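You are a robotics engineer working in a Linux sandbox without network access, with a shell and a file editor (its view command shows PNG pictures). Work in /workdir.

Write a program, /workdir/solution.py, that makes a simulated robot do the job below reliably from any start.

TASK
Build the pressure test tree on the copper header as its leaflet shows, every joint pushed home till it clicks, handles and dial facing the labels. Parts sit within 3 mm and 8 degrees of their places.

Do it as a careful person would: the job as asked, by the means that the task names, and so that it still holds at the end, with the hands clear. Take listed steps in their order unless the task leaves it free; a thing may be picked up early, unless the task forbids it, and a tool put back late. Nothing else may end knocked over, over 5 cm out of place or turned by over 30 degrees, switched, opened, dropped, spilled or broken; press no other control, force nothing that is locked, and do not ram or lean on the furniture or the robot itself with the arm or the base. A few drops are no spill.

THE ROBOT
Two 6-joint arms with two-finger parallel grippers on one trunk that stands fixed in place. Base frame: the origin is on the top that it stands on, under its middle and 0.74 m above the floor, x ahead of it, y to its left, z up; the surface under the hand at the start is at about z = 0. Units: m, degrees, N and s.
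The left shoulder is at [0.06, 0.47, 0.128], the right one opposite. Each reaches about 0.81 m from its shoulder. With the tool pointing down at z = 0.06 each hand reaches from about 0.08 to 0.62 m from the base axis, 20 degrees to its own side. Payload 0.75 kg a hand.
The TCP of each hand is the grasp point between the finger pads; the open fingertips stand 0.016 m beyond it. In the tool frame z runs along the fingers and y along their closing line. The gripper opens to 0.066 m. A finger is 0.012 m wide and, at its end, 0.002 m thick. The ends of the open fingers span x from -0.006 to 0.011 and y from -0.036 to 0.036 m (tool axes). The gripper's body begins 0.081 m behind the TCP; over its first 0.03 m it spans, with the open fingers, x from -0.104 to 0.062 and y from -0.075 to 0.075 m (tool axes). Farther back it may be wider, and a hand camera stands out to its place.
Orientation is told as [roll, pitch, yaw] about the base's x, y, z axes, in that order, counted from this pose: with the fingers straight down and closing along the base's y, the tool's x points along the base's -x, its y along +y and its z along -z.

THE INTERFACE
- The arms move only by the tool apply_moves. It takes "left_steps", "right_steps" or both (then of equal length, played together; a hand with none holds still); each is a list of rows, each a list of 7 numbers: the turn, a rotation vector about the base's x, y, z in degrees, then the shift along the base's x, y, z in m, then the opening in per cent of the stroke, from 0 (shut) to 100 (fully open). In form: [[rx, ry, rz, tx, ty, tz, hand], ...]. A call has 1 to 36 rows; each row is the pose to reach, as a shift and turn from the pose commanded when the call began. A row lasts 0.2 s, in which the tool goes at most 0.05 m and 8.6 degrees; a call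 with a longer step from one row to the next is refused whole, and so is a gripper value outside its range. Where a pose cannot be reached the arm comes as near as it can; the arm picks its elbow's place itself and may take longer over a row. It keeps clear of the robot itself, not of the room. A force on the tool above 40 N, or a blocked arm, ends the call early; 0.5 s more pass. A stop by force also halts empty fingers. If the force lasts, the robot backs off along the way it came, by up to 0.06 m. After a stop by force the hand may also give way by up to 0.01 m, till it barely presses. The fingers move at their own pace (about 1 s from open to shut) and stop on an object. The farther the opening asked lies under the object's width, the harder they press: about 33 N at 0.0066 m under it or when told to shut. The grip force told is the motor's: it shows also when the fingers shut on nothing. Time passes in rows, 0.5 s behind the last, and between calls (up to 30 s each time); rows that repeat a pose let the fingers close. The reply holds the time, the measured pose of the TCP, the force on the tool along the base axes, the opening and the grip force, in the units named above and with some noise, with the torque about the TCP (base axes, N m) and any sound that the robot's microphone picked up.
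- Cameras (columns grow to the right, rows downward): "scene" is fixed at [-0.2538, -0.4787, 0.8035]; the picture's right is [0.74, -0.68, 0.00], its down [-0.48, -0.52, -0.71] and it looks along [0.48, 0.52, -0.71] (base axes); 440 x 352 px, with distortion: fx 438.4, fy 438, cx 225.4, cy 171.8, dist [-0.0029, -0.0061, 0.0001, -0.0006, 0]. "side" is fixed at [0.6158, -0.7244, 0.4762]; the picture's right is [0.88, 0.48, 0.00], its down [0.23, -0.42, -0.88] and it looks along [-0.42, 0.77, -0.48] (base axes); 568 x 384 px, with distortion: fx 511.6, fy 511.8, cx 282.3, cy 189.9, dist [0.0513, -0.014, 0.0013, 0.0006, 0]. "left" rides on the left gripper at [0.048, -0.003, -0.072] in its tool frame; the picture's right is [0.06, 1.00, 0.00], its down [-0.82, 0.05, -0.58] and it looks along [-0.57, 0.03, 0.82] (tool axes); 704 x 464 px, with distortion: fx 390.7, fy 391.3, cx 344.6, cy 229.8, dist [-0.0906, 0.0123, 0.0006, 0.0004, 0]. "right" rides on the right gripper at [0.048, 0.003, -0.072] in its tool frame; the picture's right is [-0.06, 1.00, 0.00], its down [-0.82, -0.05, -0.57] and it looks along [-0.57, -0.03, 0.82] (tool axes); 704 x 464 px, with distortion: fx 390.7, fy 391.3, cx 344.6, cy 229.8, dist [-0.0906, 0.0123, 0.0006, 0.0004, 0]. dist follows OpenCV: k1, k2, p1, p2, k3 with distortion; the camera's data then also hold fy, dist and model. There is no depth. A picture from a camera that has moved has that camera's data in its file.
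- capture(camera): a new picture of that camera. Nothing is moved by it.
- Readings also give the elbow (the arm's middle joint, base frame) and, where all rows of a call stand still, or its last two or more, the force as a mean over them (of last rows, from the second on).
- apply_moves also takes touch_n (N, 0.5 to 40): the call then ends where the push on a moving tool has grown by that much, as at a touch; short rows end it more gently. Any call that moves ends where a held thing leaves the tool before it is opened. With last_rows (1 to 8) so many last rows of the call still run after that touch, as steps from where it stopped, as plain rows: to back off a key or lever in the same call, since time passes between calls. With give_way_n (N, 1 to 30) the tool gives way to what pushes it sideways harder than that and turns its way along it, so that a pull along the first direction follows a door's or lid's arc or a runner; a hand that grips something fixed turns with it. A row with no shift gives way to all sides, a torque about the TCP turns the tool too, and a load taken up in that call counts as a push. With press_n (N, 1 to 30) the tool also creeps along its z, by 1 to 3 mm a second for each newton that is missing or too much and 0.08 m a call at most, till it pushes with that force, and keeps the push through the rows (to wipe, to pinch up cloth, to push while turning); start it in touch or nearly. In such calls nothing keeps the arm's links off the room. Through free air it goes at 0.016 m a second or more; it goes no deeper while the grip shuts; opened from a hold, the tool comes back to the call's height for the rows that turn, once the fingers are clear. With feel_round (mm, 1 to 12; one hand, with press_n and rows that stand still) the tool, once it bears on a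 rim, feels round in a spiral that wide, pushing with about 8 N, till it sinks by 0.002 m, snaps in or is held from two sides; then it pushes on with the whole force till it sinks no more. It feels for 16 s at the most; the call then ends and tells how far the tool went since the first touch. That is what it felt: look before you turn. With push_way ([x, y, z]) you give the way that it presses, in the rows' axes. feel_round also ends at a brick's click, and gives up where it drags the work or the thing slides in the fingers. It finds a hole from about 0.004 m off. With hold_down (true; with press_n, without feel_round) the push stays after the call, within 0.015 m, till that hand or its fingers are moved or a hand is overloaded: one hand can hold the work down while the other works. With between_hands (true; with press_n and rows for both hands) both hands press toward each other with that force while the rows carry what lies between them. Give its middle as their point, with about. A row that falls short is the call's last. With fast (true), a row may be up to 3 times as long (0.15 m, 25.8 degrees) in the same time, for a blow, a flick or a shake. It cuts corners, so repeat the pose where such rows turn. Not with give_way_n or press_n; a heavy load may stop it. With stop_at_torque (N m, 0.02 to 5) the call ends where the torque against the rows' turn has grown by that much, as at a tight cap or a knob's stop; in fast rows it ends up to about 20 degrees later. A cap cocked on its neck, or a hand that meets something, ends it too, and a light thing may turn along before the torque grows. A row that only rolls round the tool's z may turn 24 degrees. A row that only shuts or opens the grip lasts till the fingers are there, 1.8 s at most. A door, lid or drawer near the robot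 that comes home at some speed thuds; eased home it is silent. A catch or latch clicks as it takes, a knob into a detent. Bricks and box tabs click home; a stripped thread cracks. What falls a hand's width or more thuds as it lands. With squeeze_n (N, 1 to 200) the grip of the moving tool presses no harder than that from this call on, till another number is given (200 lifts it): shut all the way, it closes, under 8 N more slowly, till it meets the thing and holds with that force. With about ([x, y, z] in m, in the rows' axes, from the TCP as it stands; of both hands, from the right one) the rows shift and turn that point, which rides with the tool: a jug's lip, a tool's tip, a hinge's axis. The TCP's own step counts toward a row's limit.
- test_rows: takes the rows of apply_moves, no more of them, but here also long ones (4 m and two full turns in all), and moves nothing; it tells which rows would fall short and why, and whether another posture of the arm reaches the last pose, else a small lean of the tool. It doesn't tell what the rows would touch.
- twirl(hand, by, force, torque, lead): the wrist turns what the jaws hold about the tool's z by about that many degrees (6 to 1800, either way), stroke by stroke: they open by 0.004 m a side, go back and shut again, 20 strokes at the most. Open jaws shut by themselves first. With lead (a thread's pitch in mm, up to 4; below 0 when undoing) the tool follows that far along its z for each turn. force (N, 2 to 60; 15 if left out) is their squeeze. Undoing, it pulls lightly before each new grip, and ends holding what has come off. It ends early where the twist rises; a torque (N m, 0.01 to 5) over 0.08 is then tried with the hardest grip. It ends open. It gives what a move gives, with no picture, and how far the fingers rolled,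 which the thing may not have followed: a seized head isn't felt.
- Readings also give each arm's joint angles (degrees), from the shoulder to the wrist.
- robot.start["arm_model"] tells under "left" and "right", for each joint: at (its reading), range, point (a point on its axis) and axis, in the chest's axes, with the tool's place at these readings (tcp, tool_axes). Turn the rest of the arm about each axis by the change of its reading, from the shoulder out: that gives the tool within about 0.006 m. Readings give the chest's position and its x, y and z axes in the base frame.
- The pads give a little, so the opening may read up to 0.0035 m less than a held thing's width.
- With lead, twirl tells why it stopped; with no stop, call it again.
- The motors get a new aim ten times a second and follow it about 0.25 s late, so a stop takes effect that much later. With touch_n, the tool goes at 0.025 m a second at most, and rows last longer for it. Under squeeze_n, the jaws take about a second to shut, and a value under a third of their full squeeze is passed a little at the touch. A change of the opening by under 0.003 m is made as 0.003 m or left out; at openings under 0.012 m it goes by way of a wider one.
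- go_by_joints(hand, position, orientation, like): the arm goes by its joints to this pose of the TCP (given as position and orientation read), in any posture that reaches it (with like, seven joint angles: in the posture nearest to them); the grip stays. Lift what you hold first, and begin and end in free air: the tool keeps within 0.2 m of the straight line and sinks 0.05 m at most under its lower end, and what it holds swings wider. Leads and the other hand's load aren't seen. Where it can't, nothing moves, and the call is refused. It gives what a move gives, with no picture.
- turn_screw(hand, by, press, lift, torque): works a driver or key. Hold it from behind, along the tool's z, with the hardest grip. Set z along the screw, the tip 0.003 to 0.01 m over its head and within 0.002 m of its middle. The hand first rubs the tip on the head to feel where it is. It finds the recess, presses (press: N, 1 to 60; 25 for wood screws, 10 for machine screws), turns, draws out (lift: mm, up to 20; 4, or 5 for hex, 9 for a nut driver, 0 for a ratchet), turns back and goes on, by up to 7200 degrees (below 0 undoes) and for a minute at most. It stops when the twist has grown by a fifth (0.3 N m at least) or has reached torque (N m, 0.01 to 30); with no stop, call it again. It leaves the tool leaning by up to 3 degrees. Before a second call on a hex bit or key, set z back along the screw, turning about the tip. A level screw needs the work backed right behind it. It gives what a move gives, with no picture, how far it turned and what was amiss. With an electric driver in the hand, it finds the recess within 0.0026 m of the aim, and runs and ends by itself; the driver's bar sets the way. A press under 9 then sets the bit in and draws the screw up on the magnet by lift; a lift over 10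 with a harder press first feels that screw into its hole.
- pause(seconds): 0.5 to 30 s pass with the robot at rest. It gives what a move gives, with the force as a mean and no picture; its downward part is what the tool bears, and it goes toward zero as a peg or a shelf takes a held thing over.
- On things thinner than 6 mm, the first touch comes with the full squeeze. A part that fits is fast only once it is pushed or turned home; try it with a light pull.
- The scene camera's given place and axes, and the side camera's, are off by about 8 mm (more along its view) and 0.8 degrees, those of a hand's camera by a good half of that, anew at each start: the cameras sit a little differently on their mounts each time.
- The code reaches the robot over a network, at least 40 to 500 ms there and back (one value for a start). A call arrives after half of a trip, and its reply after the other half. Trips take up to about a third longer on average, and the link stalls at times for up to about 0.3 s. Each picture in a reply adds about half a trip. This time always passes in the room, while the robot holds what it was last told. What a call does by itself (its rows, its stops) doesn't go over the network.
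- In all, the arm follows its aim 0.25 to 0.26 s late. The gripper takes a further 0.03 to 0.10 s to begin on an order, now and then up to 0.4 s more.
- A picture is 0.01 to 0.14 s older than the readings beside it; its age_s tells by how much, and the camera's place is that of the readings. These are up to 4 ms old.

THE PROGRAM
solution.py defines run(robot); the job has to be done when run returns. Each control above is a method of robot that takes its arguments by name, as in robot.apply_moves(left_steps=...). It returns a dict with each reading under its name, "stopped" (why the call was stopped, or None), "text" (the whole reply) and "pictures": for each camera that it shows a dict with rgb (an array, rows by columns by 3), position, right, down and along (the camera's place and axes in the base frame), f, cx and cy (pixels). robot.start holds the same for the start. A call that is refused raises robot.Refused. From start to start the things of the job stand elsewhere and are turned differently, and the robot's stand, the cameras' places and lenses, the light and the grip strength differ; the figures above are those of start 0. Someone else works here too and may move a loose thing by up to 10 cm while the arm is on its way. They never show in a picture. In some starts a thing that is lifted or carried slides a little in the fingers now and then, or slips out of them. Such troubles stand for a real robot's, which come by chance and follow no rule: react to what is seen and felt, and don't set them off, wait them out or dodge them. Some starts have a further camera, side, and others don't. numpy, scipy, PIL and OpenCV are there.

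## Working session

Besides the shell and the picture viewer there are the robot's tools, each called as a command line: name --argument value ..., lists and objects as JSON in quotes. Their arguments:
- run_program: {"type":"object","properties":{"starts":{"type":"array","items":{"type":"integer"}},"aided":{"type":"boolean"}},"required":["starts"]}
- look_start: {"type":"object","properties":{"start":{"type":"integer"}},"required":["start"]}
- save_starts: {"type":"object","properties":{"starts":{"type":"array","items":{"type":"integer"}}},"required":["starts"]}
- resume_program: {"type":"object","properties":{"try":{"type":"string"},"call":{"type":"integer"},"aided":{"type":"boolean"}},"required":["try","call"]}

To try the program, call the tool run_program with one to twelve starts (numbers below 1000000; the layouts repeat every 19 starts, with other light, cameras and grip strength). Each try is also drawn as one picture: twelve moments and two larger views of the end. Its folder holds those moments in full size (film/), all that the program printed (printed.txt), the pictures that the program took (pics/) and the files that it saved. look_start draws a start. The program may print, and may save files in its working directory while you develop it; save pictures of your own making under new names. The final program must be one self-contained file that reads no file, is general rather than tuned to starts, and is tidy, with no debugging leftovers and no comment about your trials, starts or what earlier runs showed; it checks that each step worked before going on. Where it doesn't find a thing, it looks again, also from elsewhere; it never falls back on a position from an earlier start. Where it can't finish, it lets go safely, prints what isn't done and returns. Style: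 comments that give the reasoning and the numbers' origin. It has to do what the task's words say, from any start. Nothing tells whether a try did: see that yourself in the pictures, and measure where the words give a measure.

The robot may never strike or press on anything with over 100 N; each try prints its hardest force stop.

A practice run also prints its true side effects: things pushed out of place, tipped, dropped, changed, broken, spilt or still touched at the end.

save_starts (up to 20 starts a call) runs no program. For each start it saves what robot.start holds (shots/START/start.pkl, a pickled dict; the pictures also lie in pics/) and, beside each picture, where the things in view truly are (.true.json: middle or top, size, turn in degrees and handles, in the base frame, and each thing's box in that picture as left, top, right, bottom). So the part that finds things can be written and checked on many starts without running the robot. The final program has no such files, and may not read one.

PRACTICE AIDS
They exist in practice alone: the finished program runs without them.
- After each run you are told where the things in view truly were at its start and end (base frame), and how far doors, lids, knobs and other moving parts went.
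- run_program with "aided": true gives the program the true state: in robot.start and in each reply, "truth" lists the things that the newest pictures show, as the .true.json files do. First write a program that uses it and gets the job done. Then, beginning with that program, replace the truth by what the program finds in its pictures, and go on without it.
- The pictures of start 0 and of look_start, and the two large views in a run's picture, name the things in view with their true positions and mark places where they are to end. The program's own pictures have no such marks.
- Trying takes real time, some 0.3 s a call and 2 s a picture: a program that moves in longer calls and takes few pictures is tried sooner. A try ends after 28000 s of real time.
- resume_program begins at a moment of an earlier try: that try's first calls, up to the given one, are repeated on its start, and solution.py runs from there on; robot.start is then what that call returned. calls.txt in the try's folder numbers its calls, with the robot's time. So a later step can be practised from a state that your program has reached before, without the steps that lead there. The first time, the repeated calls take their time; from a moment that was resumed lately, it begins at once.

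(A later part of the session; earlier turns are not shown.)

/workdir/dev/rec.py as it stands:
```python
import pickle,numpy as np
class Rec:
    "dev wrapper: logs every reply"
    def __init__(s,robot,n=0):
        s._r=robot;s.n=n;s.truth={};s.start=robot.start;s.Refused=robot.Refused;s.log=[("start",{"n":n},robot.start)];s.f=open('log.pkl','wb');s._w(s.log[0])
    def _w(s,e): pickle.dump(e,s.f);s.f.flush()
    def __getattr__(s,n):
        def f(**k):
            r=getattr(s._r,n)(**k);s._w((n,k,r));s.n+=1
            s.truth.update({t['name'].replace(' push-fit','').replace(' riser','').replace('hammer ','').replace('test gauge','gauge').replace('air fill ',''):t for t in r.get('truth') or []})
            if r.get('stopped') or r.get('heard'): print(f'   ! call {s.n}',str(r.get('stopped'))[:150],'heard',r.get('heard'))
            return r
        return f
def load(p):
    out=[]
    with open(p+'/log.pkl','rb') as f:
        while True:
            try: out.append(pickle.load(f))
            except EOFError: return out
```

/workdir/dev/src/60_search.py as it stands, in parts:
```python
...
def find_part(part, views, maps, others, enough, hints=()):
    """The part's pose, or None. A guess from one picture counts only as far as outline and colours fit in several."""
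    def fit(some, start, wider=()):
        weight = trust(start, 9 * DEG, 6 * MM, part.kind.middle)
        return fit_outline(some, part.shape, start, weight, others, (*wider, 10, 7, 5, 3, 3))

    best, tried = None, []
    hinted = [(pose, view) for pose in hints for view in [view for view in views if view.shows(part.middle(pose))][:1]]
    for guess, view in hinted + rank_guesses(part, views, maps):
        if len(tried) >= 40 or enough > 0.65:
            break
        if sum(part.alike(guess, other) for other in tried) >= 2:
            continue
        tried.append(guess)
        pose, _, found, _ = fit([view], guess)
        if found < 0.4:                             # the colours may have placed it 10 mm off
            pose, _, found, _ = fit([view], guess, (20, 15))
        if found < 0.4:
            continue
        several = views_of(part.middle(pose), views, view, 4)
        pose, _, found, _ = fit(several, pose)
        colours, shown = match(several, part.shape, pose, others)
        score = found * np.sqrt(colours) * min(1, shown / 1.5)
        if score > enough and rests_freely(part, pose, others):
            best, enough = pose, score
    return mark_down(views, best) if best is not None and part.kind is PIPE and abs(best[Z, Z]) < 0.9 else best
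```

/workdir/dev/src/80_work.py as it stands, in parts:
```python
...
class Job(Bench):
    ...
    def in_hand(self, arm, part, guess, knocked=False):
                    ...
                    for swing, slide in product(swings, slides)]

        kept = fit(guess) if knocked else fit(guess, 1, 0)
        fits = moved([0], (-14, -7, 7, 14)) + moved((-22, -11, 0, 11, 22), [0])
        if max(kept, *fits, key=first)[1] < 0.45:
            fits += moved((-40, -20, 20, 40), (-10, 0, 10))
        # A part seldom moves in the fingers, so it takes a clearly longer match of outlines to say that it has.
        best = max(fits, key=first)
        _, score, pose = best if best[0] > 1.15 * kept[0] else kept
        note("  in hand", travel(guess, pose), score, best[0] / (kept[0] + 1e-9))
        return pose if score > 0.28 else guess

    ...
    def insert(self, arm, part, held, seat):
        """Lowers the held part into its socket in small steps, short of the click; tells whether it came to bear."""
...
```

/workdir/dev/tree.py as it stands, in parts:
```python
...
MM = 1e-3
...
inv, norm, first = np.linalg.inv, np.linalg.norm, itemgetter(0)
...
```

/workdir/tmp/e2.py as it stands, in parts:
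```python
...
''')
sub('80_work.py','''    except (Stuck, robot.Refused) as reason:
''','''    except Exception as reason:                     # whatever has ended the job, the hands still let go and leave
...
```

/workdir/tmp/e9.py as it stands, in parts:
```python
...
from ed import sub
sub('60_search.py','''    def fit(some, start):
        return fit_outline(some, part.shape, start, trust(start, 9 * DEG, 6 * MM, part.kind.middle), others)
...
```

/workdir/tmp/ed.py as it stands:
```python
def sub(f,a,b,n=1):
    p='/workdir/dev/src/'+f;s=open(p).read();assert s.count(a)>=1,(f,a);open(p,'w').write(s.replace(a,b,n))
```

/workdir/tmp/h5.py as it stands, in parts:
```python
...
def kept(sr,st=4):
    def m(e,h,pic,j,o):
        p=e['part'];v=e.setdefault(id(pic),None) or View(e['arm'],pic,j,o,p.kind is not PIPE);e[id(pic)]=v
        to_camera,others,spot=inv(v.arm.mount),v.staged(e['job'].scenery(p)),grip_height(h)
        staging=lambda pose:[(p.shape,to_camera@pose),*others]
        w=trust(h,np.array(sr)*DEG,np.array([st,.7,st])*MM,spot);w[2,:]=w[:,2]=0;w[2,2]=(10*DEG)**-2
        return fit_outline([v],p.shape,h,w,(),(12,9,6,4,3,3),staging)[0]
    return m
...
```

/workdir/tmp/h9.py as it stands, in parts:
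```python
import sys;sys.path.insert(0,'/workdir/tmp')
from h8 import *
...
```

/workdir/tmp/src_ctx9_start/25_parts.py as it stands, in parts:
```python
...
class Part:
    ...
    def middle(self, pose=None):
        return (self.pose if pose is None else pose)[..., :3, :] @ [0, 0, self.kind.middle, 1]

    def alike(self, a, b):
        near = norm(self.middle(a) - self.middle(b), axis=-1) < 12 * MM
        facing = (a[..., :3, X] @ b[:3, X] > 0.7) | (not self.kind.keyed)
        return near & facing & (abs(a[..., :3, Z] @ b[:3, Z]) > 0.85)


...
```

```bash
cd /workdir; cat dev/src/10_base.py dev/src/25_parts.py; cat tmp/d5.py; cat tmp/d8.py
```

```text
"""Builds the pressure test tree on the copper header, in the order of its leaflet.

The arms read their own pose some degrees wrong, so the program first calibrates them on the header with the hand
cameras. It finds things by fitting the outlines of measured models to the pictures. Each part is then picked up,
measured in the hand, set loosely into its socket, turned to face the labels, and pushed home from above.

Poses are 4 x 4 matrices, in metres and radians; most functions also take whole stacks of them.
"""
from functools import cached_property, lru_cache
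from itertools import product
from operator import itemgetter

import cv2
import numpy as np
from scipy.optimize import least_squares
from scipy.spatial import ConvexHull
from scipy.spatial.transform import Rotation

MM = 1e-3
DEG = np.pi / 180
X, Y, Z = 0, 1, 2
UP = np.array([0, 0, 1.0])
inv, norm, first = np.linalg.inv, np.linalg.norm, itemgetter(0)


# ------------------------------------------------------------------------------------------------------------ poses

def shift(x=0.0, y=0.0, z=0.0):
    offset = np.stack(np.broadcast_arrays(x, y, z), -1)
    pose = np.tile(np.eye(4), offset.shape[:-1] + (1, 1))
    pose[..., :3, 3] = offset
    return pose


def turn(axis, angle):
    i, j = (axis + 1) % 3, (axis + 2) % 3
    pose = np.tile(np.eye(4), np.shape(angle) + (1, 1))
    pose[..., i, i] = pose[..., j, j] = np.cos(angle)
    pose[..., j, i] = np.sin(angle)
    pose[..., i, j] = -np.sin(angle)
    return pose


def carry(pose, points):
    """The points (n x 3) of a frame, in the frame's parent."""
    return np.asarray(points) @ np.swapaxes(pose[..., :3, :3], -1, -2) + pose[..., None, :3, 3]


def rotvec(matrix):
    return Rotation.from_matrix(matrix[..., :3, :3].reshape(-1, 3, 3)).as_rotvec().reshape(matrix.shape[:-2] + (3,))


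def nudge(pose, twist):
    """The pose moved by a small turn and shift (six numbers) in its own axes."""
    step = shift(*twist[3:])
    step[:3, :3] = Rotation.from_rotvec(twist[:3]).as_matrix()
    return pose @ step


def gap(a, b):
    """The twist that nudges a to b."""
    step = inv(a) @ b
    return np.concatenate([rotvec(step), step[..., :3, 3]], -1)


def travel(a, b):
    """The turn and shift from a to b in the base's axes, which is how rows are told."""
    return np.concatenate([rotvec(b @ inv(a)), b[..., :3, 3] - a[..., :3, 3]], -1)


def wrap(angle):
    return (angle + np.pi) % (2 * np.pi) - np.pi


def grid(*axes):
    """All combinations of the values, as one flat array for each axis."""
    return [a.ravel() for a in np.meshgrid(*axes, indexing="ij")]


def around(step):
    return np.arange(-180, 180, step) * DEG


FINGERS_DOWN = np.diag([-1.0, 1.0, -1.0, 1.0])      # the tool at orientation [0, 0, 0]


def pointing(heading, lean, flip=0):
    """A tool that leans from straight down toward the heading; flipped, its camera is on the upper side."""
    return turn(Z, heading) @ turn(Y, -np.asarray(lean)) @ FINGERS_DOWN @ turn(Z, np.pi * np.asarray(flip))


# ------------------------------------------------------------------------------------------------------- kinematics

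# Link lengths and joint ranges are those of arm_model. Its third joint is fixed and left out here, and the left
# arm counts three joints the other way round.
HANDS = ("left", "right")
SHOULDER = {"left": shift(0.06, 0.47, 0.128), "right": shift(0.06, -0.47, 0.128)}
SENSE = {"left": np.array([-1, 1, 1, -1, 1, -1]), "right": np.ones(6)}
UPPER_ARM, CRANK, FOREARM, HAND = np.hypot(0.05955, 0.3), np.arctan2(0.05955, 0.3), 0.3, 0.1997
# The elbow and the wrist are also kept from being straight, where small moves of the tool swing the joints widely.
# At 33 degrees the elbow has 11 mm of reach to spare, about as much as the command lies off the tool.
JOINT_RANGE = np.array([[-175, -104, 33, -175, 12, -175], [175, 70, 178, 175, 126, 175]]) * DEG


def forward(hand, joints):
    """The tool's pose and the elbow's place."""
    q = np.moveaxis(joints * SENSE[hand], -1, 0)
    elbow = SHOULDER[hand] @ turn(Z, q[0]) @ turn(Y, q[1] + CRANK) @ shift(z=UPPER_ARM)
    wrist = elbow @ turn(Y, q[2] - CRANK) @ shift(z=FOREARM)
    return wrist @ turn(Z, q[3]) @ turn(Y, q[4]) @ turn(Z, q[5]) @ shift(z=HAND), elbow[..., :3, 3]


def backward(hand, tool):
    """The joints for a tool pose, elbow up. Out of reach, the elbow comes out straight and so out of range."""
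    wrist = tool[..., :3, 3] - HAND * tool[..., :3, Z] - SHOULDER[hand][:3, 3]
    x, y, z = np.moveaxis(wrist, -1, 0)
    bend = np.arccos(np.clip((x * x + y * y + z * z - UPPER_ARM ** 2 - FOREARM ** 2)
                             / (2 * UPPER_ARM * FOREARM), -1, 1))
    waist = np.arctan2(y, x)
    lean = np.arctan2(np.hypot(x, y), z) - np.arctan2(FOREARM * np.sin(bend), UPPER_ARM + FOREARM * np.cos(bend))
    rest = turn(Y, -lean - bend) @ turn(Z, -waist) @ tool
    return np.stack([waist, lean - CRANK, bend + CRANK, np.arctan2(rest[..., 1, 2], rest[..., 0, 2]),
                     np.arccos(np.clip(rest[..., 2, 2], -1, 1)),
                     np.arctan2(rest[..., 2, 1], -rest[..., 2, 0])], -1) * SENSE[hand]


# ------------------------------------------------------------------------------------------------------------ parts

# Heights over the bench, in mm, at which the joints of a finished stack open: each part goes 21.5 mm deep.
JOINT_DEPTH = 21.5
PIPE_TOP = SOCKET_TOP - JOINT_DEPTH + 72
VALVE_TOP = PIPE_TOP - JOINT_DEPTH + 70


def lying(height, middle, rolls=(0,), rise=0):
    """Poses on the bench, about the middle of the part; unrolled, its -x side is up."""
    return [shift(z=height * MM) @ turn(Y, (90 - rise) * DEG) @ turn(Z, roll * DEG) @ shift(z=-middle * MM)
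            for roll in rolls]


def on_axis(low, high):
    return np.outer(np.linspace(low, high, 8), [0, 0, MM])


def ring(axis, radius, height):
    return (shift(z=height) @ turn(axis, around(45)))[:, :3] @ [0, radius, 0, 1] * MM


class Kind:
    """What parts of one sort share. Lengths are given in mm.

    mouth: the height of the joint that it goes into.   play: how much higher it rests till it has clicked.
    holds: where the fingers can take it: height on its axis, width there, dislike, and perhaps the only headings.
    rests: groups of poses in which it can lie about.   keyed: it must face the labels.
    probes: points in it that show a material (None: its own colour) from any side, or that must not.
    hollow: how deep the shut fingertips sink into its upper end.
    """

    def __init__(self, length, middle, mouth, play, holds, rests, probes, keyed=False, hollow=0):
        self.hollow = hollow * MM
        self.length, self.middle, self.mouth, self.play = length * MM, middle * MM, mouth * MM, play * MM
        self.holds, self.rests, self.probes, self.keyed = holds, rests, probes, keyed
        self.end_for_end = shift(z=self.length) @ turn(X, np.pi)


STANDING = [np.eye(4)]
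FACES, EDGES = np.array([-90, 90]) * DEG, np.array([0, 180]) * DEG
PIPE = Kind(72, 36, SOCKET_TOP, 1.7,
            holds=[(54, 15.9, 0), (42, 15.9, 0.2)],
            rests=[STANDING, lying(8, 36)],
            probes=[(None, on_axis(26, 68), True), (None, ring(Z, 5, 32), True), (None, ring(Z, 5, 62), True),
                    (None, on_axis(80, 90), False), (None, on_axis(-16, -8), False), (None, ring(Z, 17, 32), False),
                    (None, ring(Z, 17, 62), False)])
VALVE = Kind(70, 35, PIPE_TOP, 13, keyed=True, hollow=10,
             holds=[(35, 30.2, 0), (54, 27, 0.1), (60, 27, 0.3), (16, 27, 0.3), (10, 27, 0.5)],
             rests=[STANDING, lying(15, 35, (-72, -50, -25, 0, 25, 50, 72)), lying(27.5, 35, [180], rise=29)],
             probes=[(None, np.linspace((-24, -17, 35), (-24, 17, 35), 8) * MM, True), (BRASS, on_axis(8, 22), True),
                     (BRASS, on_axis(48, 62), True)])
ARRESTOR = Kind(98, 60, VALVE_TOP, 1.2,
                holds=[(52, 26.1, 0), (67, 26.1, 0.1), (82, 26.1, 0.5), (12, 15.9, 2)],
                rests=[lying(13, 60)],
                probes=[(BLACK, on_axis(55, 77), True), (COPPER, on_axis(4, 46), True),
                        (COPPER, on_axis(85, 94), True)])
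GAUGE = Kind(92, 66, VALVE_TOP, 1.2, keyed=True,
             holds=[(66, 51, 0, EDGES), (68, 22, 0, FACES), (34, 19, 0.6, EDGES), (12, 15.9, 2)],
             rests=[lying(11, 66, [180]), lying(11, 66), lying(25, 66, (-90, 90), rise=15)],
             probes=[(BRASS, on_axis(3, 33), True), (BRASS, on_axis(-14, -8), False),
                     ((BLACK, WHITE), ring(X, 18, 66), True)])
NIPPLE = Kind(69, 38, VALVE_TOP, 1.2,
              holds=[(38, 24, 0), (12, 15.9, 2), (63, 9.7, 2)],
              rests=[lying(11, 38, rise=6)],
              probes=[(GREEN, on_axis(60, 67), True), (BRASS, on_axis(3, 28), True), (BRASS, on_axis(32, 54), True)])


class Part:
    def __init__(self, name, kind, shape, stack):
        self.name, self.kind, self.shape, self.stack = name, kind, shape, stack
        self.pose = None                            # None while it is not known where it is
        self.last_pose, self.about_there = None, False
        self.missed = []                            # tool poses in which taking or pressing it has failed
        self.seated = self.home = False
        self.pushes = self.bumps = self.dead_ends = 0
        self.either_end = kind is VALVE             # its ends look alike, yet only one clicks onto a pipe
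        self.probes = [(np.ravel(stack if materials is None else materials), *rest) for materials, *rest in kind.probes]

    def lose(self, fallen=False):
        """Its pose is in doubt till it is seen again."""
        self.last_pose, self.about_there, self.pose, self.seated = self.pose, not fallen, None, False

    def middle(self, pose=None):
        return (self.pose if pose is None else pose)[..., :3, :] @ [0, 0, self.kind.middle, 1]

    def alike(self, a, b):
        near = norm(self.middle(a) - self.middle(b), axis=-1) < 12 * MM
        facing = (a[..., :3, X] @ b[:3, X] > 0.7) | (not self.kind.keyed)
        return near & facing & (abs(a[..., :3, Z] @ b[:3, Z]) > 0.85)


def parts_in_order():
    """The leaflet's steps: pipes, valves of the same colours, arrestor on HOT, gauge on COLD, nipple on RETURN."""
    colours = {"red": RED, "blue": BLUE, "white": WHITE}
    return [*(Part(f"{name} pipe", PIPE, pipe_shape(colour), colour) for name, colour in colours.items()),
            *(Part(f"{name} valve", VALVE, valve_shape(colour), colour) for name, colour in colours.items()),
            Part("arrestor", ARRESTOR, arrestor_shape(), RED), Part("gauge", GAUGE, gauge_shape(), BLUE),
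            Part("nipple", NIPPLE, nipple_shape(), WHITE)]


import sys,glob,os,re;sys.path.insert(0,'/workdir/dev')
from devrun import *
fb=tree.find_border;C=[]
def spy(*a):
    r=fb(*a);C.append(round(float(r[1]),2));return r
tree.find_border=spy
for d in sorted(sum((glob.glob('runs/'+p) for p in sys.argv[2:]),[])):
    run=os.path.basename(d)
    if not os.path.exists(d+'/log.pkl'): continue
    n=int(re.search(r'== prepared: call (\d+)',open(d+'/log.txt').read())[1])
    job,views,truth=at(run,n,frm=0,to=n);views=views[2:]
    for a in job.arms: a.woods=a.woods[-sum(v.arm is a for v in views)-1:]
    old=[p.name for p in job.parts if p.pose is None]
    job.fixtures={k:v for k,v in job.fixtures.items() if k in('trunk','header')};C.clear();job.find_fixtures(views)
    line=f"{run} {C}"
    if sys.argv[1]=='parts':
        for p in job.parts: p.pose=None
        job.find_parts(views,job.parts);job.centre_block();T=shift(.3,round(job.header[1,3]/.05)*.05)@inv(job.header)
        e=[None if p.pose is None else norm(carry(T@p.pose,[p.shape.bounds.mean(0)])[0]-truth[p.name]['centre'])/MM for p in job.parts]
        line+=f" was missing {old} err "+' '.join('-' if x is None else f'{x:.0f}' for x in e)
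    print(line,flush=True)
import sys,glob,os,re;sys.path.insert(0,'/workdir/dev')
from devrun import *
job,views,truth=at('034_start41',108,frm=0,to=108);views=views[2:]
for a in job.arms: a.woods=a.woods[-sum(v.arm is a for v in views)-1:]
p=job.parts[7];job.fixtures={k:v for k,v in job.fixtures.items() if k in('trunk','header')};job.find_fixtures(views)
fo=tree.fit_outline
def spy(vs,shape,g,w,o,re_,*a):
    r=fo(vs,shape,g,w,o,re_,*a)
    if shape is p.shape and re_[0]==10: print(len(vs),vs[0].call,(p.middle(g)/MM).round(),g[2,X].round(1),'->',(p.middle(r[0])/MM).round(),round(r[2],2))
    return r
tree.fit_outline=spy
for q in job.parts: q.pose=None
job.find_parts(views,job.parts);print(p.pose)
```

```bash
cd /workdir; export OMP_NUM_THREADS=1 OPENBLAS_NUM_THREADS=1; cp -r dev/src tmp/src_ctx10_start; cat > tmp/e10.py <<'EOF'
import sys;sys.path.insert(0,'/workdir/tmp')
from ed import sub
sub('60_search.py','''        if len(tried) >= 40 or enough > 0.65:
            break
        if sum(part.alike(guess, other) for other in tried) >= 2:
            continue
''','''        if len(tried) >= 45 or enough > 0.65:
            break
        nearby = [other for other in tried if norm(part.middle(guess) - part.middle(other)) < 70 * MM]
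        if len(nearby) >= 15 or sum(part.alike(guess, other) for other in nearby) >= 2:
            continue                                # one look-alike must not use up all the tries
''')
sub('25_parts.py','''        self.pushes = self.bumps = self.dead_ends = 0''','''        self.pushes = self.bumps = self.twists = self.dead_ends = 0''')
sub('80_work.py','''        _, score, pose = best if best[0] > 1.15 * kept[0] else kept''','''        _, score, pose = best if best[0] > (1.15 if best[1] > 0.5 else 2) * kept[0] else kept''')
EOF
python tmp/e10.py; sh dev/build.sh; python tmp/d5.py parts '034_start41'; grep -n "twist\|socket\|press" runs/034_start42/log.txt | tail -60
```

```text
034_start41 [0.24, 0.3, 0.88] was missing ['red valve', 'white valve', 'gauge'] err 1 1 1 2 1 3 1 2 2
505:== twist gauge: call 1067 t=1685 cpu=120
506:twist gauge right 0.10 10.03 [-0.0 -1.1 72.1] 60.00
508:  socket [-0.6 0.3 1.4] -8.03 0.68
510:  socket [-2.5 0.7 1.3] -1.00 1.71
513:  twisted [-0.1 0.2 -0.4 0.4 0.6 0.3] [-1.0 -2.5 0.7]
515:  socket [-1.1 -0.2 1.3] -9.78 0.05
517:== twist gauge: call 1085 t=1707 cpu=121
518:twist gauge right 0.10 9.78 [-0.0 -1.1 72.1] 60.00
520:  socket [-0.7 -0.0 1.4] -8.86 0.29
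522:  socket [-3.0 0.6 1.1] -0.84 1.43
525:  twisted [0.3 -0.2 -0.2 -0.0 0.4 0.1] [-1.2 -1.4 0.5]
527:  socket [-1.3 -0.1 1.4] -7.44 0.49
529:== twist gauge: call 1103 t=1730 cpu=121
530:twist gauge right 0.09 7.44 [-0.0 -1.1 72.1] 60.00
532:  socket [-1.2 0.4 1.5] -5.58 1.28
534:  socket [-2.5 0.2 1.2] -0.80 1.66
537:  twisted [-0.1 0.2 -0.1 0.6 0.4 0.0] [-1.7 -2.0 -0.9]
539:  socket [-1.3 -0.5 1.4] -6.37 0.58
541:== twist gauge: call 1121 t=1752 cpu=122
542:twist gauge right 0.09 6.37 [-0.0 -1.1 72.1] 60.00
544:  socket [-2.1 -0.5 1.4] -1.48 1.85
546:  socket [-2.5 -0.2 1.3] -0.93 1.63
549:  twisted [0.1 -0.1 -0.4 -0.4 -0.3 -0.2] [-0.6 -1.1 -0.3]
551:  socket [-0.9 -0.2 1.3] -9.45 0.09
553:== twist gauge: call 1139 t=1774 cpu=123
554:twist gauge right 0.09 9.45 [-0.0 -1.1 72.1] 60.00
556:  socket [-0.7 0.3 1.4] -8.52 0.40
558:  socket [-2.9 0.8 1.2] -0.88 1.30
561:  twisted [-0.0 0.1 -0.5 0.1 0.7 -0.2] [-1.7 -1.5 0.8]
563:  socket [-0.9 -0.2 1.3] -9.90 0.07
565:== twist gauge: call 1157 t=1796 cpu=124
566:twist gauge right 0.10 9.90 [-0.0 -1.1 72.1] 60.00
568:  socket [-0.6 0.1 1.4] -7.76 0.65
570:  socket [-2.1 0.7 1.0] -1.04 1.71
573:  twisted [0.3 -0.2 -0.1 -0.0 0.1 0.2] [-1.4 -1.6 -0.1]
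575:  socket [-0.7 -0.1 1.3] -10.46 0.06
577:== twist gauge: call 1175 t=1818 cpu=125
578:twist gauge right 0.12 10.46 [-0.0 -1.1 72.1] 60.00
580:  socket [-0.9 0.5 1.4] -7.75 0.59
582:  socket [-2.5 0.7 1.2] -1.03 1.73
585:  twisted [0.3 -0.3 -0.2 0.0 0.3 0.2] [-0.9 -1.9 0.0]
587:  socket [-0.6 -0.1 1.3] -9.88 0.15
589:== twist gauge: call 1193 t=1841 cpu=126
590:twist gauge right 0.10 9.88 [-0.0 -1.1 72.1] 60.00
592:  socket [-0.9 0.5 1.4] -7.64 0.52
594:  socket [-2.4 1.0 1.1] -0.64 1.63
597:  twisted [-0.1 0.1 -0.0 0.2 -0.0 -0.6] [-1.0 -1.6 0.7]
599:  socket [-1.0 -0.4 1.3] -8.30 0.36
601:== twist gauge: call 1211 t=1863 cpu=126
602:twist gauge right 0.09 8.30 [-0.0 -1.1 72.1] 60.00
604:  socket [-0.7 -0.2 1.5] -7.65 0.47
606:  socket [-1.9 -0.2 1.2] -3.90 1.10
609:  twisted [-0.3 0.3 -0.4 0.7 0.8 -0.2] [-1.2 -1.8 -1.2]
611:  socket [-0.8 -0.2 1.3] -9.98 0.11
613:== twist gauge: call 1229 t=1885 cpu=127
614:twist gauge right 0.10 9.98 [-0.0 -1.1 72.1] 60.00
616:  socket [-0.7 0.2 1.4] -7.55 0.55
618:  socket [-2.5 0.7 1.2] -1.14 1.60
621:  twisted [0.5 0.1 -0.5 1.3 1.1 -0.1] [-2.5 -1.9 0.9]
623:  socket [-1.2 -0.5 1.4] -3.89 1.09
```

```bash
cd /workdir; grep -n "gauge" runs/034_start42/log.txt | head -20; awk '/== bring gauge/{f=1} f' runs/034_start42/log.txt | grep -v "sight\|at grasp\|grip " | head -70
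```

```text
265:== bring gauge: call 686 t=1201 cpu=103
266:pick gauge right 2.24 [11.0 -0.0 63.0] 90.00 [21.8 -13.9 149.2 3.1 44.0 -11.6]
267:  sight gauge [-0.3 0.1 2.1 -1.1 1.6 0.8] 0.83 182 0.80
268:  sight gauge [0.1 -0.4 -0.4 0.0 -0.6 0.8] 0.81 188 0.77
274:  sight gauge [0.1 -0.3 3.8 -0.7 0.6 0.6] 0.77 99 0.71
277:== twist gauge: call 721 t=1254 cpu=104
278:twist gauge right 0.20 26.16 [0.0 0.0 72.2] 45.00
279:  sight gauge [-0.2 -0.4 -2.3 -1.5 0.2 0.4] 0.95 108 0.87
281:  sight gauge [-0.1 -0.1 0.6 -0.6 -0.5 0.1] 0.89 132 0.83
286:  sight gauge [0.0 -0.9 -3.4 -1.6 -0.7 -0.0] 0.76 77 0.75
289:== twist gauge: call 739 t=1283 cpu=105
290:twist gauge right 0.08 3.43 [-0.0 -1.1 72.1] 60.00
291:  sight gauge [0.0 0.0 0.9 -0.7 -0.8 0.3] 0.95 90 0.87
293:  sight gauge [-0.0 -0.0 0.5 -0.4 -0.2 0.0] 0.88 99 0.82
298:  sight gauge [0.0 -0.8 -3.3 -0.9 -0.6 0.2] 0.91 85 0.78
301:== twist gauge: call 757 t=1305 cpu=106
302:twist gauge right 0.08 3.35 [-0.0 -1.1 72.1] 60.00
303:  sight gauge [-0.0 -0.4 2.9 -0.9 -0.6 0.1] 0.93 91 0.81
305:  sight gauge [0.0 0.1 1.4 -0.9 0.3 -0.1] 0.85 101 0.78
310:  sight gauge [0.0 -1.1 -4.0 -0.2 -0.5 0.2] 0.80 76 0.77
== bring gauge: call 686 t=1201 cpu=103
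pick gauge right 2.24 [11.0 -0.0 63.0] 90.00 [21.8 -13.9 149.2 3.1 44.0 -11.6]
  in hand [0.8 -0.3 0.1 0.5 0.0 0.6] 0.77 1.02
  in hand [-2.0 0.2 0.2 0.3 -0.1 -0.5] 0.69 1.10
  insert [-0.9 -0.7 24.3] -1.20 20.7/0 17.6/-0 14.4/0 10.9/-1 6.6/-1 3.4/4 3.3/2 3.3/4 3.2/5 [0.3 0.1 -0.1 0.6 -0.0 3.2] [-0.2 -1.0 4.6]
  socket [-0.7 0.6 1.8] -26.16 0.35
   truth ([0.299, -0.05, 0.193], -119.0, 1) seated True home False
== twist gauge: call 721 t=1254 cpu=104
twist gauge right 0.20 26.16 [0.0 0.0 72.2] 45.00
  socket [-2.2 0.8 2.2] -28.46 0.75
  socket [-2.8 0.3 2.3] -27.89 0.87
  twisted [0.4 -0.1 -0.3 0.1 -0.6 0.2] [-0.8 -1.1 -0.5]
  socket [-1.6 -0.7 1.2] -3.43 0.89
   truth ([0.298, -0.05, 0.193], -92.0, 1) seated True home False
== twist gauge: call 739 t=1283 cpu=105
twist gauge right 0.08 3.43 [-0.0 -1.1 72.1] 60.00
  socket [-2.2 -1.5 1.5] -2.52 0.86
  socket [-2.7 -1.7 1.5] -1.99 0.86
  twisted [0.1 -0.4 -0.3 -0.2 0.1 -0.0] [-1.1 -1.5 0.6]
  socket [-0.9 -0.6 1.4] -3.35 0.81
   truth ([0.298, -0.05, 0.193], -90.0, 1) seated True home False
== twist gauge: call 757 t=1305 cpu=106
twist gauge right 0.08 3.35 [-0.0 -1.1 72.1] 60.00
  socket [-1.8 -1.2 1.5] -0.40 1.19
  socket [-2.7 -0.9 1.4] 1.04 1.06
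  twisted [0.2 0.3 0.0 0.2 -0.1 -0.1] [-0.9 -1.5 0.2]
  socket [-0.2 -0.5 1.4] -4.01 1.07
   truth ([0.298, -0.05, 0.193], -88.0, 1) seated True home False
== twist gauge: call 776 t=1328 cpu=107
twist gauge right 0.08 4.01 [-0.0 -1.1 72.1] 60.00
  socket [-1.8 -0.8 1.5] -0.03 1.35
  socket [-3.4 -0.5 1.2] 1.37 0.30
  twisted [-0.1 0.1 0.4 0.0 0.3 -0.1] [-0.2 -1.1 0.2]
  socket [-0.8 -0.5 1.3] -4.95 0.91
   truth ([0.298, -0.05, 0.193], -90.0, 1) seated True home False
== twist gauge: call 795 t=1352 cpu=108
twist gauge right 0.08 4.95 [-0.0 -1.1 72.1] 60.00
  socket [-1.9 -0.8 1.5] -1.36 1.48
  socket [-2.2 -0.3 1.2] -0.81 1.36
  twisted [0.2 0.2 0.1 0.1 0.1 -0.2] [-0.8 -2.0 0.4]
  socket [-1.3 -0.5 1.3] -4.27 0.75
   truth ([0.298, -0.05, 0.193], -90.0, 1) seated True home False
== twist gauge: call 814 t=1375 cpu=108
twist gauge right 0.08 4.27 [-0.0 -1.1 72.1] 60.00
  socket [-2.1 -0.6 1.6] -0.43 1.34
  socket [-3.0 -0.5 1.3] 0.54 1.33
  twisted [0.2 -0.2 -0.1 -0.1 -0.4 -0.1] [-0.1 -0.2 0.0]
  socket [-0.7 -0.3 1.4] -5.93 0.83
   truth ([0.298, -0.05, 0.193], -89.0, 1) seated True home False
== twist gauge: call 832 t=1396 cpu=109
twist gauge right 0.09 5.93 [-0.0 -1.1 72.1] 60.00
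  socket [-1.7 0.1 1.5] -1.40 1.62
  socket [-2.2 0.1 1.3] -0.18 1.56
  twisted [0.1 0.1 -0.4 0.1 -0.3 0.2] [-0.6 -0.5 0.2]
  socket [-0.6 -0.5 1.3] -6.97 0.81
   truth ([0.297, -0.05, 0.193], -90.0, 1) seated True home False
== twist gauge: call 850 t=1418 cpu=110
twist gauge right 0.09 6.97 [-0.0 -1.1 72.1] 60.00
  socket [-1.8 -0.2 1.4] -1.66 1.73
  socket [-2.5 -0.3 1.1] -1.33 1.17
  twisted [0.3 0.3 -0.2 0.4 0.0 -0.3] [-0.1 0.2 -0.6]
  socket [-1.7 -0.7 1.3] -3.93 0.58
   truth ([0.297, -0.05, 0.193], -89.0, 1) seated True home False
== twist gauge: call 868 t=1441 cpu=111
twist gauge right 0.08 3.93 [-0.0 -1.1 72.1] 60.00
  socket [-2.3 -1.1 1.5] -0.27 1.45
  socket [-3.6 -0.5 1.3] 0.56 0.72
  twisted [0.1 0.2 -0.3 0.2 0.3 -0.1] [-1.0 -1.7 0.2]
  socket [-1.0 -0.5 1.3] -6.10 0.86
   truth ([0.298, -0.05, 0.193], -90.0, 1) seated True home False
```

```bash
cd /workdir; cat dev/src/30_vision.py
```

```text
# ----------------------------------------------------------------------------------------------------------- vision

# Each material's tone beside the bench's, which takes out a camera's cast and exposure: mean and spread, measured
# on pixels inside fitted outlines, with the spreads widened by about a quarter.
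COLOURS = np.array([
    [[0.05, -0.02, 0.00], [0.16, 0.05, 0.30]],      # WOOD
    [[0.95, -0.41, -0.22], [0.32, 0.13, 0.25]],     # BRASS
    [[0.90, 0.16, -0.15], [0.28, 0.08, 0.22]],      # COPPER
    [[0.90, 0.93, 0.00], [0.33, 0.28, 0.30]],       # RED
    [[-1.35, 0.03, -0.22], [0.40, 0.14, 0.38]],     # BLUE
    [[-0.35, 0.00, 0.02], [0.15, 0.05, 0.32]],      # WHITE
    [[-0.62, -1.20, -0.27], [0.25, 0.25, 0.30]],    # GREEN
    [[-0.30, 0.03, -1.15], [0.20, 0.06, 0.32]],     # BLACK
    [[1.00, -0.12, -1.00], [0.55, 0.30, 0.32]],     # BORE
], dtype="f4")
# The bench's own tone: where it may lie, whatever the cast, and how far it strays within one camera's pictures.
ANY_WOOD, ONE_WOOD = np.array([[0.8, 0, 5.13], [0.55, 0.3, 0.9]]), np.array([0.3, 0.14, 0.9])
ALIKE = np.eye(len(COLOURS), dtype=bool)            # pairs of materials with no edge to be seen between them
ALIKE[BORE, [BLACK, BRASS, COPPER]] = ALIKE[[BLACK, BRASS, COPPER], BORE] = True


def tone(light):
    """Warmth, tint and brightness, as logarithms. Light that has bounced off wood changes the first, not the second."""
    red, green, blue = np.moveaxis(np.log(128 * light ** (1 / 2.2) + 6), -1, 0)
    return np.stack([red - blue, red - green + 0.75 * (blue - green), np.maximum(np.maximum(red, green), blue)], -1)


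def cast(things, rays):
    """Depth, material and index of the first of the things (shape, pose in the camera) that each ray meets."""
    depth, material, who = np.full(len(rays), np.inf), np.full(len(rays), WOOD), np.full(len(rays), -1)
    for k, (shape, pose) in enumerate(things):
        t, found = shape.cast(-pose[:3, 3] @ pose[:3, :3], rays @ pose[:3, :3])
        nearer = t < depth
        depth[nearer], material[nearer], who[nearer] = t[nearer], found[nearer], k
    return depth, material, who


class Lens:
    def __init__(self, picture, shrink=1):
        self.size = np.array(picture["rgb"].shape[1::-1]) // shrink
        self.focal = np.array([picture["f"], picture.get("fy", picture["f"])]) / shrink
        self.centre = (np.array([picture["cx"], picture["cy"]]) + 0.5) / shrink - 0.5
        self.distortion = np.array(picture.get("dist", np.zeros(5)), dtype=float)

    def project(self, points):
        depth = np.maximum(points[..., 2], MM)
        x, y = points[..., 0] / depth, points[..., 1] / depth
        k1, k2, p1, p2, _ = self.distortion
        rr = np.minimum(x * x + y * y, 2)           # the polynomial folds back far outside the picture
        scale = 1 + k1 * rr + k2 * rr * rr
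        return np.stack([x * scale + 2 * p1 * x * y + p2 * (rr + 2 * x * x),
                         y * scale + p1 * (rr + 2 * y * y) + 2 * p2 * x * y], -1) * self.focal + self.centre

    def rays(self, pixels):
        plane = (np.asarray(pixels, dtype=float) - self.centre) / self.focal
        plane = cv2.undistortPoints(plane.reshape(-1, 1, 2), np.eye(3), self.distortion).reshape(-1, 2)
        rays = np.c_[plane, np.ones(len(plane))]
        return rays / norm(rays, axis=1, keepdims=True)

    def shows(self, pixels, border=0):
        return ((pixels >= border) & (pixels < self.size - 1 - border)).all(-1)


class View:
    """A picture from a hand's camera, with the joint readings and the opening that belong to it.

    A close one is taken at half size: in full detail, round metal mirrors its surroundings all along its outline.
    """

    def __init__(self, arm, picture, joints, opening, close=False):
        self.arm, self.lens, self.joints = arm, Lens(picture, 1 + close), joints
        self.fingers = finger_shape(round(2 * opening / MM) / 2)
        # Blur mixes light, not its gamma-coded value: only in linear light does a blurred edge stay in its place.
        light = cv2.resize((picture["rgb"].astype("f4") / 128) ** 2.2, self.lens.size, interpolation=cv2.INTER_AREA)
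        self.light = cv2.GaussianBlur(light, (0, 0), 0.7)
        arm.woods.append(self.median_tone(self.median_tone(*ANY_WOOD), ONE_WOOD))
        self.header = None                          # the header's pose in the camera, and how well that is known
        self.maps = None

    def median_tone(self, about, within):
        tones = tone(self.light[::4, ::4]).reshape(-1, 3)
        near = (abs(tones - about) < within).all(1)
        return np.median(tones[near], 0) if near.sum() > 200 else about

    @cached_property
    def wood(self):
        """The bench's tone. A camera's cast is the same in all its pictures, its exposure is not."""
        usual = np.median(self.arm.woods, 0)
        return np.r_[usual[:2], self.median_tone(usual, ONE_WOOD)[2]].astype("f4")

    @property
    def camera(self):
        return self.arm.tool_at(self.joints) @ self.arm.mount

    def staged(self, things):
        """The things in the camera's axes, and behind them in the list the fingers."""
        to_camera = inv(self.camera)
        return [(shape, to_camera @ pose) for shape, pose in things] + [(self.fingers, inv(self.arm.mount))]

    def shows(self, points, within=0.42):
        """Whether points are near enough, in the picture and not behind the open fingers."""
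        seen = carry(inv(self.camera), np.reshape(points, (-1, 3)))
        return (self.arm.in_sight(seen) & (norm(seen, axis=1) < within)).reshape(np.shape(points)[:-1])

    def sample(self, pixels):
        return cv2.remap(self.light, pixels.astype("f4"), None, cv2.INTER_LINEAR, borderMode=cv2.BORDER_REPLICATE)

    def chances(self, light):
        """How likely each material is for these colours. Heavy tails allow for glints and shadows."""
        off = ((tone(light) - self.wood)[..., None, :] - COLOURS[:, 0]) / COLOURS[:, 1]
        likelihood = (1 + (off * off).sum(-1) / 6) ** -4.5 / COLOURS[:, 1].prod(1)
        return likelihood / (likelihood.sum(-1, keepdims=True) + 0.02)

    def material_maps(self):
        """The chances for every second pixel, in 255ths, one map for each material."""
        if self.maps is None:
            self.maps = np.moveaxis(255 * self.chances(self.light[::2, ::2]), -1, 0).astype("u1", order="C")
        return self.maps

    def hidden(self, things):
        """Which of every second pixel show the fingers or any of the things, bare wood aside."""
        rows, columns = np.mgrid[0:self.lens.size[1]:4, 0:self.lens.size[0]:4]
        material = cast(self.staged(things), self.lens.rays(np.c_[columns.ravel(), rows.ravel()]))[1]
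        mask = cv2.dilate((material != WOOD).reshape(rows.shape).astype("u1"), np.ones((2, 2), "u1"))
        return cv2.resize(mask, tuple((self.lens.size + 1) // 2), interpolation=cv2.INTER_NEAREST) > 0

    def on_level(self, pixels, height):
        """Where the pixels' rays meet a level plane."""
        camera = self.camera
        rays = self.lens.rays(pixels) @ camera[:3, :3].T
        return camera[:3, 3] + rays * ((height - camera[2, 3]) / np.minimum(rays[:, 2], -1e-3))[:, None]

    def outline(self, staged):
        """Where the first staged thing shows an edge between materials that differ: its points, their pixels, the
        edge's normals in the picture, and the materials behind and before it."""
        shape, pose = staged[0]
        points, tangents = shape.edges(-pose[:3, 3] @ pose[:3, :3])
        seen = carry(pose, points)
        pixels = self.lens.project(seen)
        along = (self.lens.project(seen + 1e-4 * tangents @ pose[:3, :3].T) - pixels) / 1e-4
        length, focal = norm(along, axis=1), self.lens.focal[0]
        keep = (seen[:, 2] > 0.02) & self.lens.shows(pixels, 6) & (length * seen[:, 2] > 0.25 * focal)
        points, pixels, distance = points[keep], pixels[keep], norm(seen[keep], axis=1)
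        normals = along[keep, ::-1] * [-1, 1] / length[keep, None]
        if not len(points):
            return points, pixels, normals, np.zeros((2, 0), int)
        rays = self.lens.rays(np.concatenate([pixels + side * normals for side in (-1.6, 1.6, -0.25, 0.25)]))
        depth, material, who = (a.reshape(4, -1) for a in cast(staged, rays))
        # A quarter pixel inside its outline, a round piece of 13 mm radius is nearer by the root term.
        own = (who[2:] == 0) & (abs(depth[2:] - distance) < 2 * MM + np.sqrt(13 * MM * distance / focal))
        covered = (who[:2] != 0) & (depth[:2] < distance - 2 * MM)
        keep = (~ALIKE[material[0], material[1]] & (material[:2] == material[2:]).all(0)
                & own.any(0) & ~covered.any(0))
        return points[keep], pixels[keep], normals[keep], material[:2, keep]

    def edge_offsets(self, pixels, normals, materials, reach):
        """How far along each normal the picture changes from the one material to the other, and how surely."""
        steps = np.arange(-reach - 3, reach + 4.0)
        across = pixels[:, None] + steps[:, None] * normals[:, None]
        sideways = (normals[:, ::-1] * [1, -1])[:, None]
        profile = sum(self.sample(across + side * sideways) for side in (-1.2, 0, 1.2)) / 3
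        chances, each = self.chances(profile), np.arange(len(pixels))
        behind = chances[each, :, materials[0]] - chances[each, :, materials[1]]
        change = np.maximum(behind[:, :-6] + behind[:, 1:-5] - behind[:, 5:-1] - behind[:, 6:], 0) / 4
        colour = profile[:, 5:-1] - profile[:, 1:-5]
        colour /= norm(colour, axis=2, keepdims=True) + 1e-6
        slope = (profile[:, 2:] - profile[:, :-2]) / 2
        before, here, after = ((slope[:, j:slope.shape[1] - 4 + j] * colour).sum(-1) for j in (1, 2, 3))
        peak = (here >= before) & (here > after) & (here > 0)
        offsets = steps[3:-3] + np.clip((before - after) / np.minimum(before - 2 * here + after, -1e-9) / 2, -0.5, 0.5)
        score = peak * change * here / (abs(here) + 0.05 * profile[:, 3:-3].max(-1) + 1e-3)
        best = (score * np.exp(-0.5 * (offsets / reach) ** 2)).argmax(1)
        score = score[each, best]
        return offsets[each, best], np.minimum(score / 0.3, 1) * (score > 0.06)

    def colour_match(self, staged):
        """How well the picture shows the first staged thing's materials (0 to 1), and the share of it in sight."""
        shape, pose = staged[0]
        corners = self.lens.project(carry(pose, np.concatenate(shape.points)))
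        low, high = corners.min(0), corners.max(0)
        step = max(1, np.sqrt(np.prod(high - low) / 1200))
        pixels = np.c_[tuple(grid(np.arange(low[0], high[0], step), np.arange(low[1], high[1], step)))]
        shown = self.lens.shows(pixels)
        if shown.sum() < 20:
            return 0.0, 0.0
        rays = self.lens.rays(pixels)
        _, material, who = cast(staged, rays)
        shown &= who == 0
        if shown.sum() < 20:
            return 0.0, 0.0
        chances, material = self.chances(self.sample(pixels[shown][None])[0]), material[shown]
        means = [chances[material == m, m].mean() for m in set(material) - {WOOD, BORE}
                 if (material == m).sum() >= 6]
        match = np.exp(np.log(np.add(means, 1e-3)).mean()) if means else 0.0
        return match, shown.sum() / np.isfinite(cast(staged[:1], rays)[0]).sum()


def trust(pose, turns, shifts, height=0.0):
    """The weight of a guess of a pose, from its spreads about and along the parent's axes, at a height on its z."""
    to_parent = np.kron(np.eye(2), pose[:3, :3])
    to_parent[3:, :3] = pose[:3, :3] @ np.cross(np.eye(3), [0, 0, height]).T
    spread = np.r_[np.broadcast_to(turns, 3), np.broadcast_to(shifts, 3)]
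    return to_parent.T @ (to_parent / spread[:, None] ** 2)


def fit_outline(views, shape, guess, weight, others, reaches, staging=None):
    """Moves a shape from its guessed pose till its outline lies on the pictures' edges, sought ever nearer (pixels).

    Gives the pose, the weight that the pictures lend it, the share of the outline that was found, and its length.
    """
    pose, known, found = guess, np.zeros((6, 6)), np.zeros(0)
    for reach in reaches:
        marks = []
        for view in views:
            staged = staging(pose) if staging else view.staged([(shape, pose), *others])
            points, pixels, normals, materials = view.outline(staged)
            if len(points) >= 8:
                offsets, sure = view.edge_offsets(pixels, normals, materials, reach)
                aims = (pixels * normals).sum(1) + offsets
                marks.append((view.lens, staged[0][1] @ inv(pose), points, normals, aims, sure))
        if not marks:
            return guess, np.zeros((6, 6)), 0.0, 0
        for scale in np.array([0.6, 0.4, 0.25, 0.2]) * reach:
            slopes, misses = [], []
            for lens, to_camera, points, normals, aims, _ in marks:
                probes = carry(to_camera @ pose, points + 1e-6 * np.eye(4, 3, -1)[:, None])
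                across = (lens.project(probes) * normals).sum(-1)
                pull = (across[1:] - across[0]).T / 1e-6
                slopes.append(np.c_[np.cross(points, pull), pull])
                misses.append(aims - across[0])
            slopes, misses = np.concatenate(slopes), np.concatenate(misses)
            sure = np.concatenate([mark[-1] for mark in marks])
            # Neighbouring points err together, so each counts a quarter; far misses hardly count at all.
            counts = 0.25 * sure / (1 + (misses / scale) ** 2) ** 2 / max(1, scale) ** 2
            known = slopes.T @ (slopes * counts[:, None])
            drive = slopes.T @ (counts * misses) - weight @ gap(guess, pose)
            pose = nudge(pose, np.linalg.solve(known + weight, drive))
        found = sure * (abs(misses) < 1.5)
    return pose, known, found.mean(), len(found)
```

```bash
cd /workdir; cat dev/devrun.py; cat dev/wrapper.py
```

```text
"dev helpers: logging wrapper and replay"
import sys,pickle,time,numpy as np
from rec import Rec,load
import tree
from tree import *
np.set_printoptions(precision=2,suppress=True,linewidth=170)
def short(n): return n.replace(' push-fit','').replace(' riser','').replace('hammer ','').replace('test gauge','gauge').replace('air fill ','').replace('pressure test tree ','')
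def dump(job,views,name='state.pkl'):
    pickle.dump(dict(arms=[(a.offsets,a.mount,a.seen_mount,a.told_mount) for a in job.arms],header=job.header,fixtures={k:v[1] for k,v in job.fixtures.items()},parts=[(p.pose,p.seated,p.home) for p in job.parts],n=len(views)),open(name,'wb'))
def _fmt(w):
    if isinstance(w,np.ndarray) and w.shape==(6,) and abs(w).max()<3.2: w=w/np.repeat([DEG,MM],3)
    if isinstance(w,np.ndarray): return '['+' '.join(f'{x:.1f}' for x in w.ravel())+']'
    return f'{w:.2f}' if isinstance(w,(float,np.floating)) else str(w)
def note(*w): print(*map(_fmt,w),flush=True)
tree.note=note
class Still:
    def __init__(s,start): s.start=start
def restore(job,run):
    st=pickle.load(open(f'/workdir/runs/{run}/state.pkl','rb'))
    for a,v in zip(job.arms,st['arms']): a.offsets,a.mount,a.seen_mount,a.told_mount=v
    job.header=st['header'];job.fixtures['header']=(HEADER,job.header);job.doubt=0
    return st
def offline(run,limit=None):
    L=load('/workdir/runs/'+run);job=Job(Still(L[0][2]));st=restore(job,run);views=[];last=L[0][2]
    for n,k,r in L[1:]:
        if 'left_position' in r: last=r
        if n=='capture' and k['camera'] in HANDS and len(views)<(limit or st['n']+2):
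            a=job.arms[HANDS.index(k['camera'])];p=r['pictures'][a.hand]
            views.append(View(a,p,backward(a.hand,camera_pose(p)@inv(a.told_mount)),last[a.hand+'_opening']));views[-1].rgb=p['rgb']
    for a,v in zip(job.arms,views[:2]): a.blind=cv2.dilate(v.hidden([]).astype('u1'),np.ones((15,15),'u1'))>0
    return job,views[2:],{short(t['name']):t for t in L[0][2].get('truth',[])}
def draw(view,things,ks=None,S=1,im=None):
    import cv2
    im=cv2.resize(view.rgb[:,:,::-1].copy(),None,fx=S,fy=S,interpolation=cv2.INTER_CUBIC) if im is None else im;S=S*view.rgb.shape[1]/view.lens.size[0]
    for k in range(len(things)) if ks is None else ks:
        P,uv,n,m=view.outline(view.staged([things[k]]+things[:k]+things[k+1:]))
        if not len(P): continue
        off,sc=view.edge_offsets(uv,n,m,3)
        for u,o,c in zip(uv,off,sc): cv2.circle(im,tuple(np.round(((u+.5)*S-.5)*16).astype(int)),12,(0,255,0) if c>0 and abs(o)<1.5 else (255,0,255),-1,cv2.LINE_AA,4)
    return im
# ---- checkpoints for resume_program
_G={id(v):k for k,v in vars(tree).items() if isinstance(v,(Shape,Kind))}
class _P(pickle.Pickler):
    def persistent_id(s,o): return _G.get(id(o)) or ('robot' if isinstance(o,Rec) else None)
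def checkpoint(job,tag):
    n=job.link.robot.n;_P(open(f'ck_{n}.pkl','wb')).dump(job);print(f'== {tag}: call {n} t={job.link.readings["time_s"]:.0f} cpu={time.process_time():.0f}',flush=True)
def fresh(job):
    for p,q in zip(job.parts,parts_in_order()):
        p.shape,p.probes=q.shape,q.probes
        for k,v in vars(q).items(): p.__dict__.setdefault(k,v)
def resume(robot,run,n):
    r=Rec(robot,n)
    class U(pickle.Unpickler):
        def persistent_load(s,k): return r if k=='robot' else getattr(tree,k)
    job=U(open(f'/workdir/runs/{run}/ck_{n}.pkl','rb')).load()
    if 'left_position' in robot.start: job.link.readings=robot.start
    fresh(job)
    return job
def true_now(job,name):
    t=job.link.robot.truth.get(name);return t and (t['centre'],t['yaw'],t['tilt'])
def devloop(robot,frm=None,upto=9):
    for m in ('bring','twist','press','search','drag','square_up'):
        def w(f,m=m):
            def g(s,part,*a):
                checkpoint(s,f'{m} {part.name}');f(s,part,*a);print('   truth',true_now(s,part.name),'seated',part.seated,'home',part.home)
            return g
        setattr(Job,m,w(getattr(Job,m)))
    if frm: job=resume(robot,*frm)
    else: job=Job(Rec(robot))
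    try:
        if not frm: job.prepare();checkpoint(job,'prepared');print('header',job.header[:2,3]/MM,'missing',[p.name for p in job.parts if p.pose is None])
        if not any(p.home for p in job.parts):
            for p in job.parts: job.set_aside(p)
        for p in job.parts[:upto]: job.fit(p)
        for p in job.parts[:upto]:
            if p.kind.keyed: print('   yaw',p.name,round(job.yaw(p)/DEG,1),'true',true_now(job,p.name)[1]+90)
    except Stuck as e: print('STUCK',e)
    for a in job.arms: job.let_go(a)
    checkpoint(job,'end');print('home',[p.home for p in job.parts])
# ---- offline work on a checkpoint and the pictures taken after it
def at(run,n,frm=None,to=10**6,close=False):
    class U(pickle.Unpickler):
        def persistent_load(s,k): return None if k=='robot' else getattr(tree,k)
    job=U(open(f'/workdir/runs/{run}/ck_{n}.pkl','rb')).load();views=[];last=None;truth={};fresh(job)
    L=load('/workdir/runs/'+run);n0=L[0][1].get('n',0)
    for i,(name,k,r) in enumerate(L):
        if i+n0>to: break
        if 'left_position' in r: last=r
        truth.update({short(t['name']):t for t in r.get('truth') or []})
        if name=='capture' and i+n0>(n if frm is None else frm) and k['camera'] in HANDS:
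            a=job.arms[HANDS.index(k['camera'])];p=r['pictures'][a.hand]
            views.append(View(a,p,backward(a.hand,camera_pose(p)@inv(a.told_mount)),last[a.hand+"_opening"],close));views[-1].rgb=p["rgb"];views[-1].call=i+n0
    return job,views,truth
def quiet(robot,*a,**k):
    "full log to log.txt, short summary to stdout"
    import contextlib,re,traceback
    with open('log.txt','w') as f,contextlib.redirect_stdout(f):
        try: devloop(robot,*a,**k)
        except Exception: traceback.print_exc(file=f)
    s=open('log.txt').read()
    c=lambda w:len(re.findall(w,s))
    print(' '.join(f'{n}:{c(w)}' for n,w in dict(bring='== bring',search='== search',laid='\nlaid',drag='== drag',twist='== twist',press='== press',felt='felt',rev='reversed',slip='left the tool',nopush='pushed False',touched='touched').items() if c(w)))
    for l in s.split('\n'):
        if re.search('STUCK|THINK|blocked|limit at|Traceback|Error|missing ..[a-z]|out of reach|was not seen',l): print(l.strip()[:110])
    print(s.strip().split('\n')[-1].count('True'),'home; yaws',re.findall(r'   yaw \S+ ?[a-z]* (\S+) true (\S+)',s))
def IH(job,view,part,guess):
    a=view.arm;a.look=lambda close=True:view
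    try: return job.in_hand(a,part,guess)
    finally: del a.look
import sys; sys.path.insert(0,'/workdir/dev')
from devrun import *
def run(robot): quiet(robot)
```

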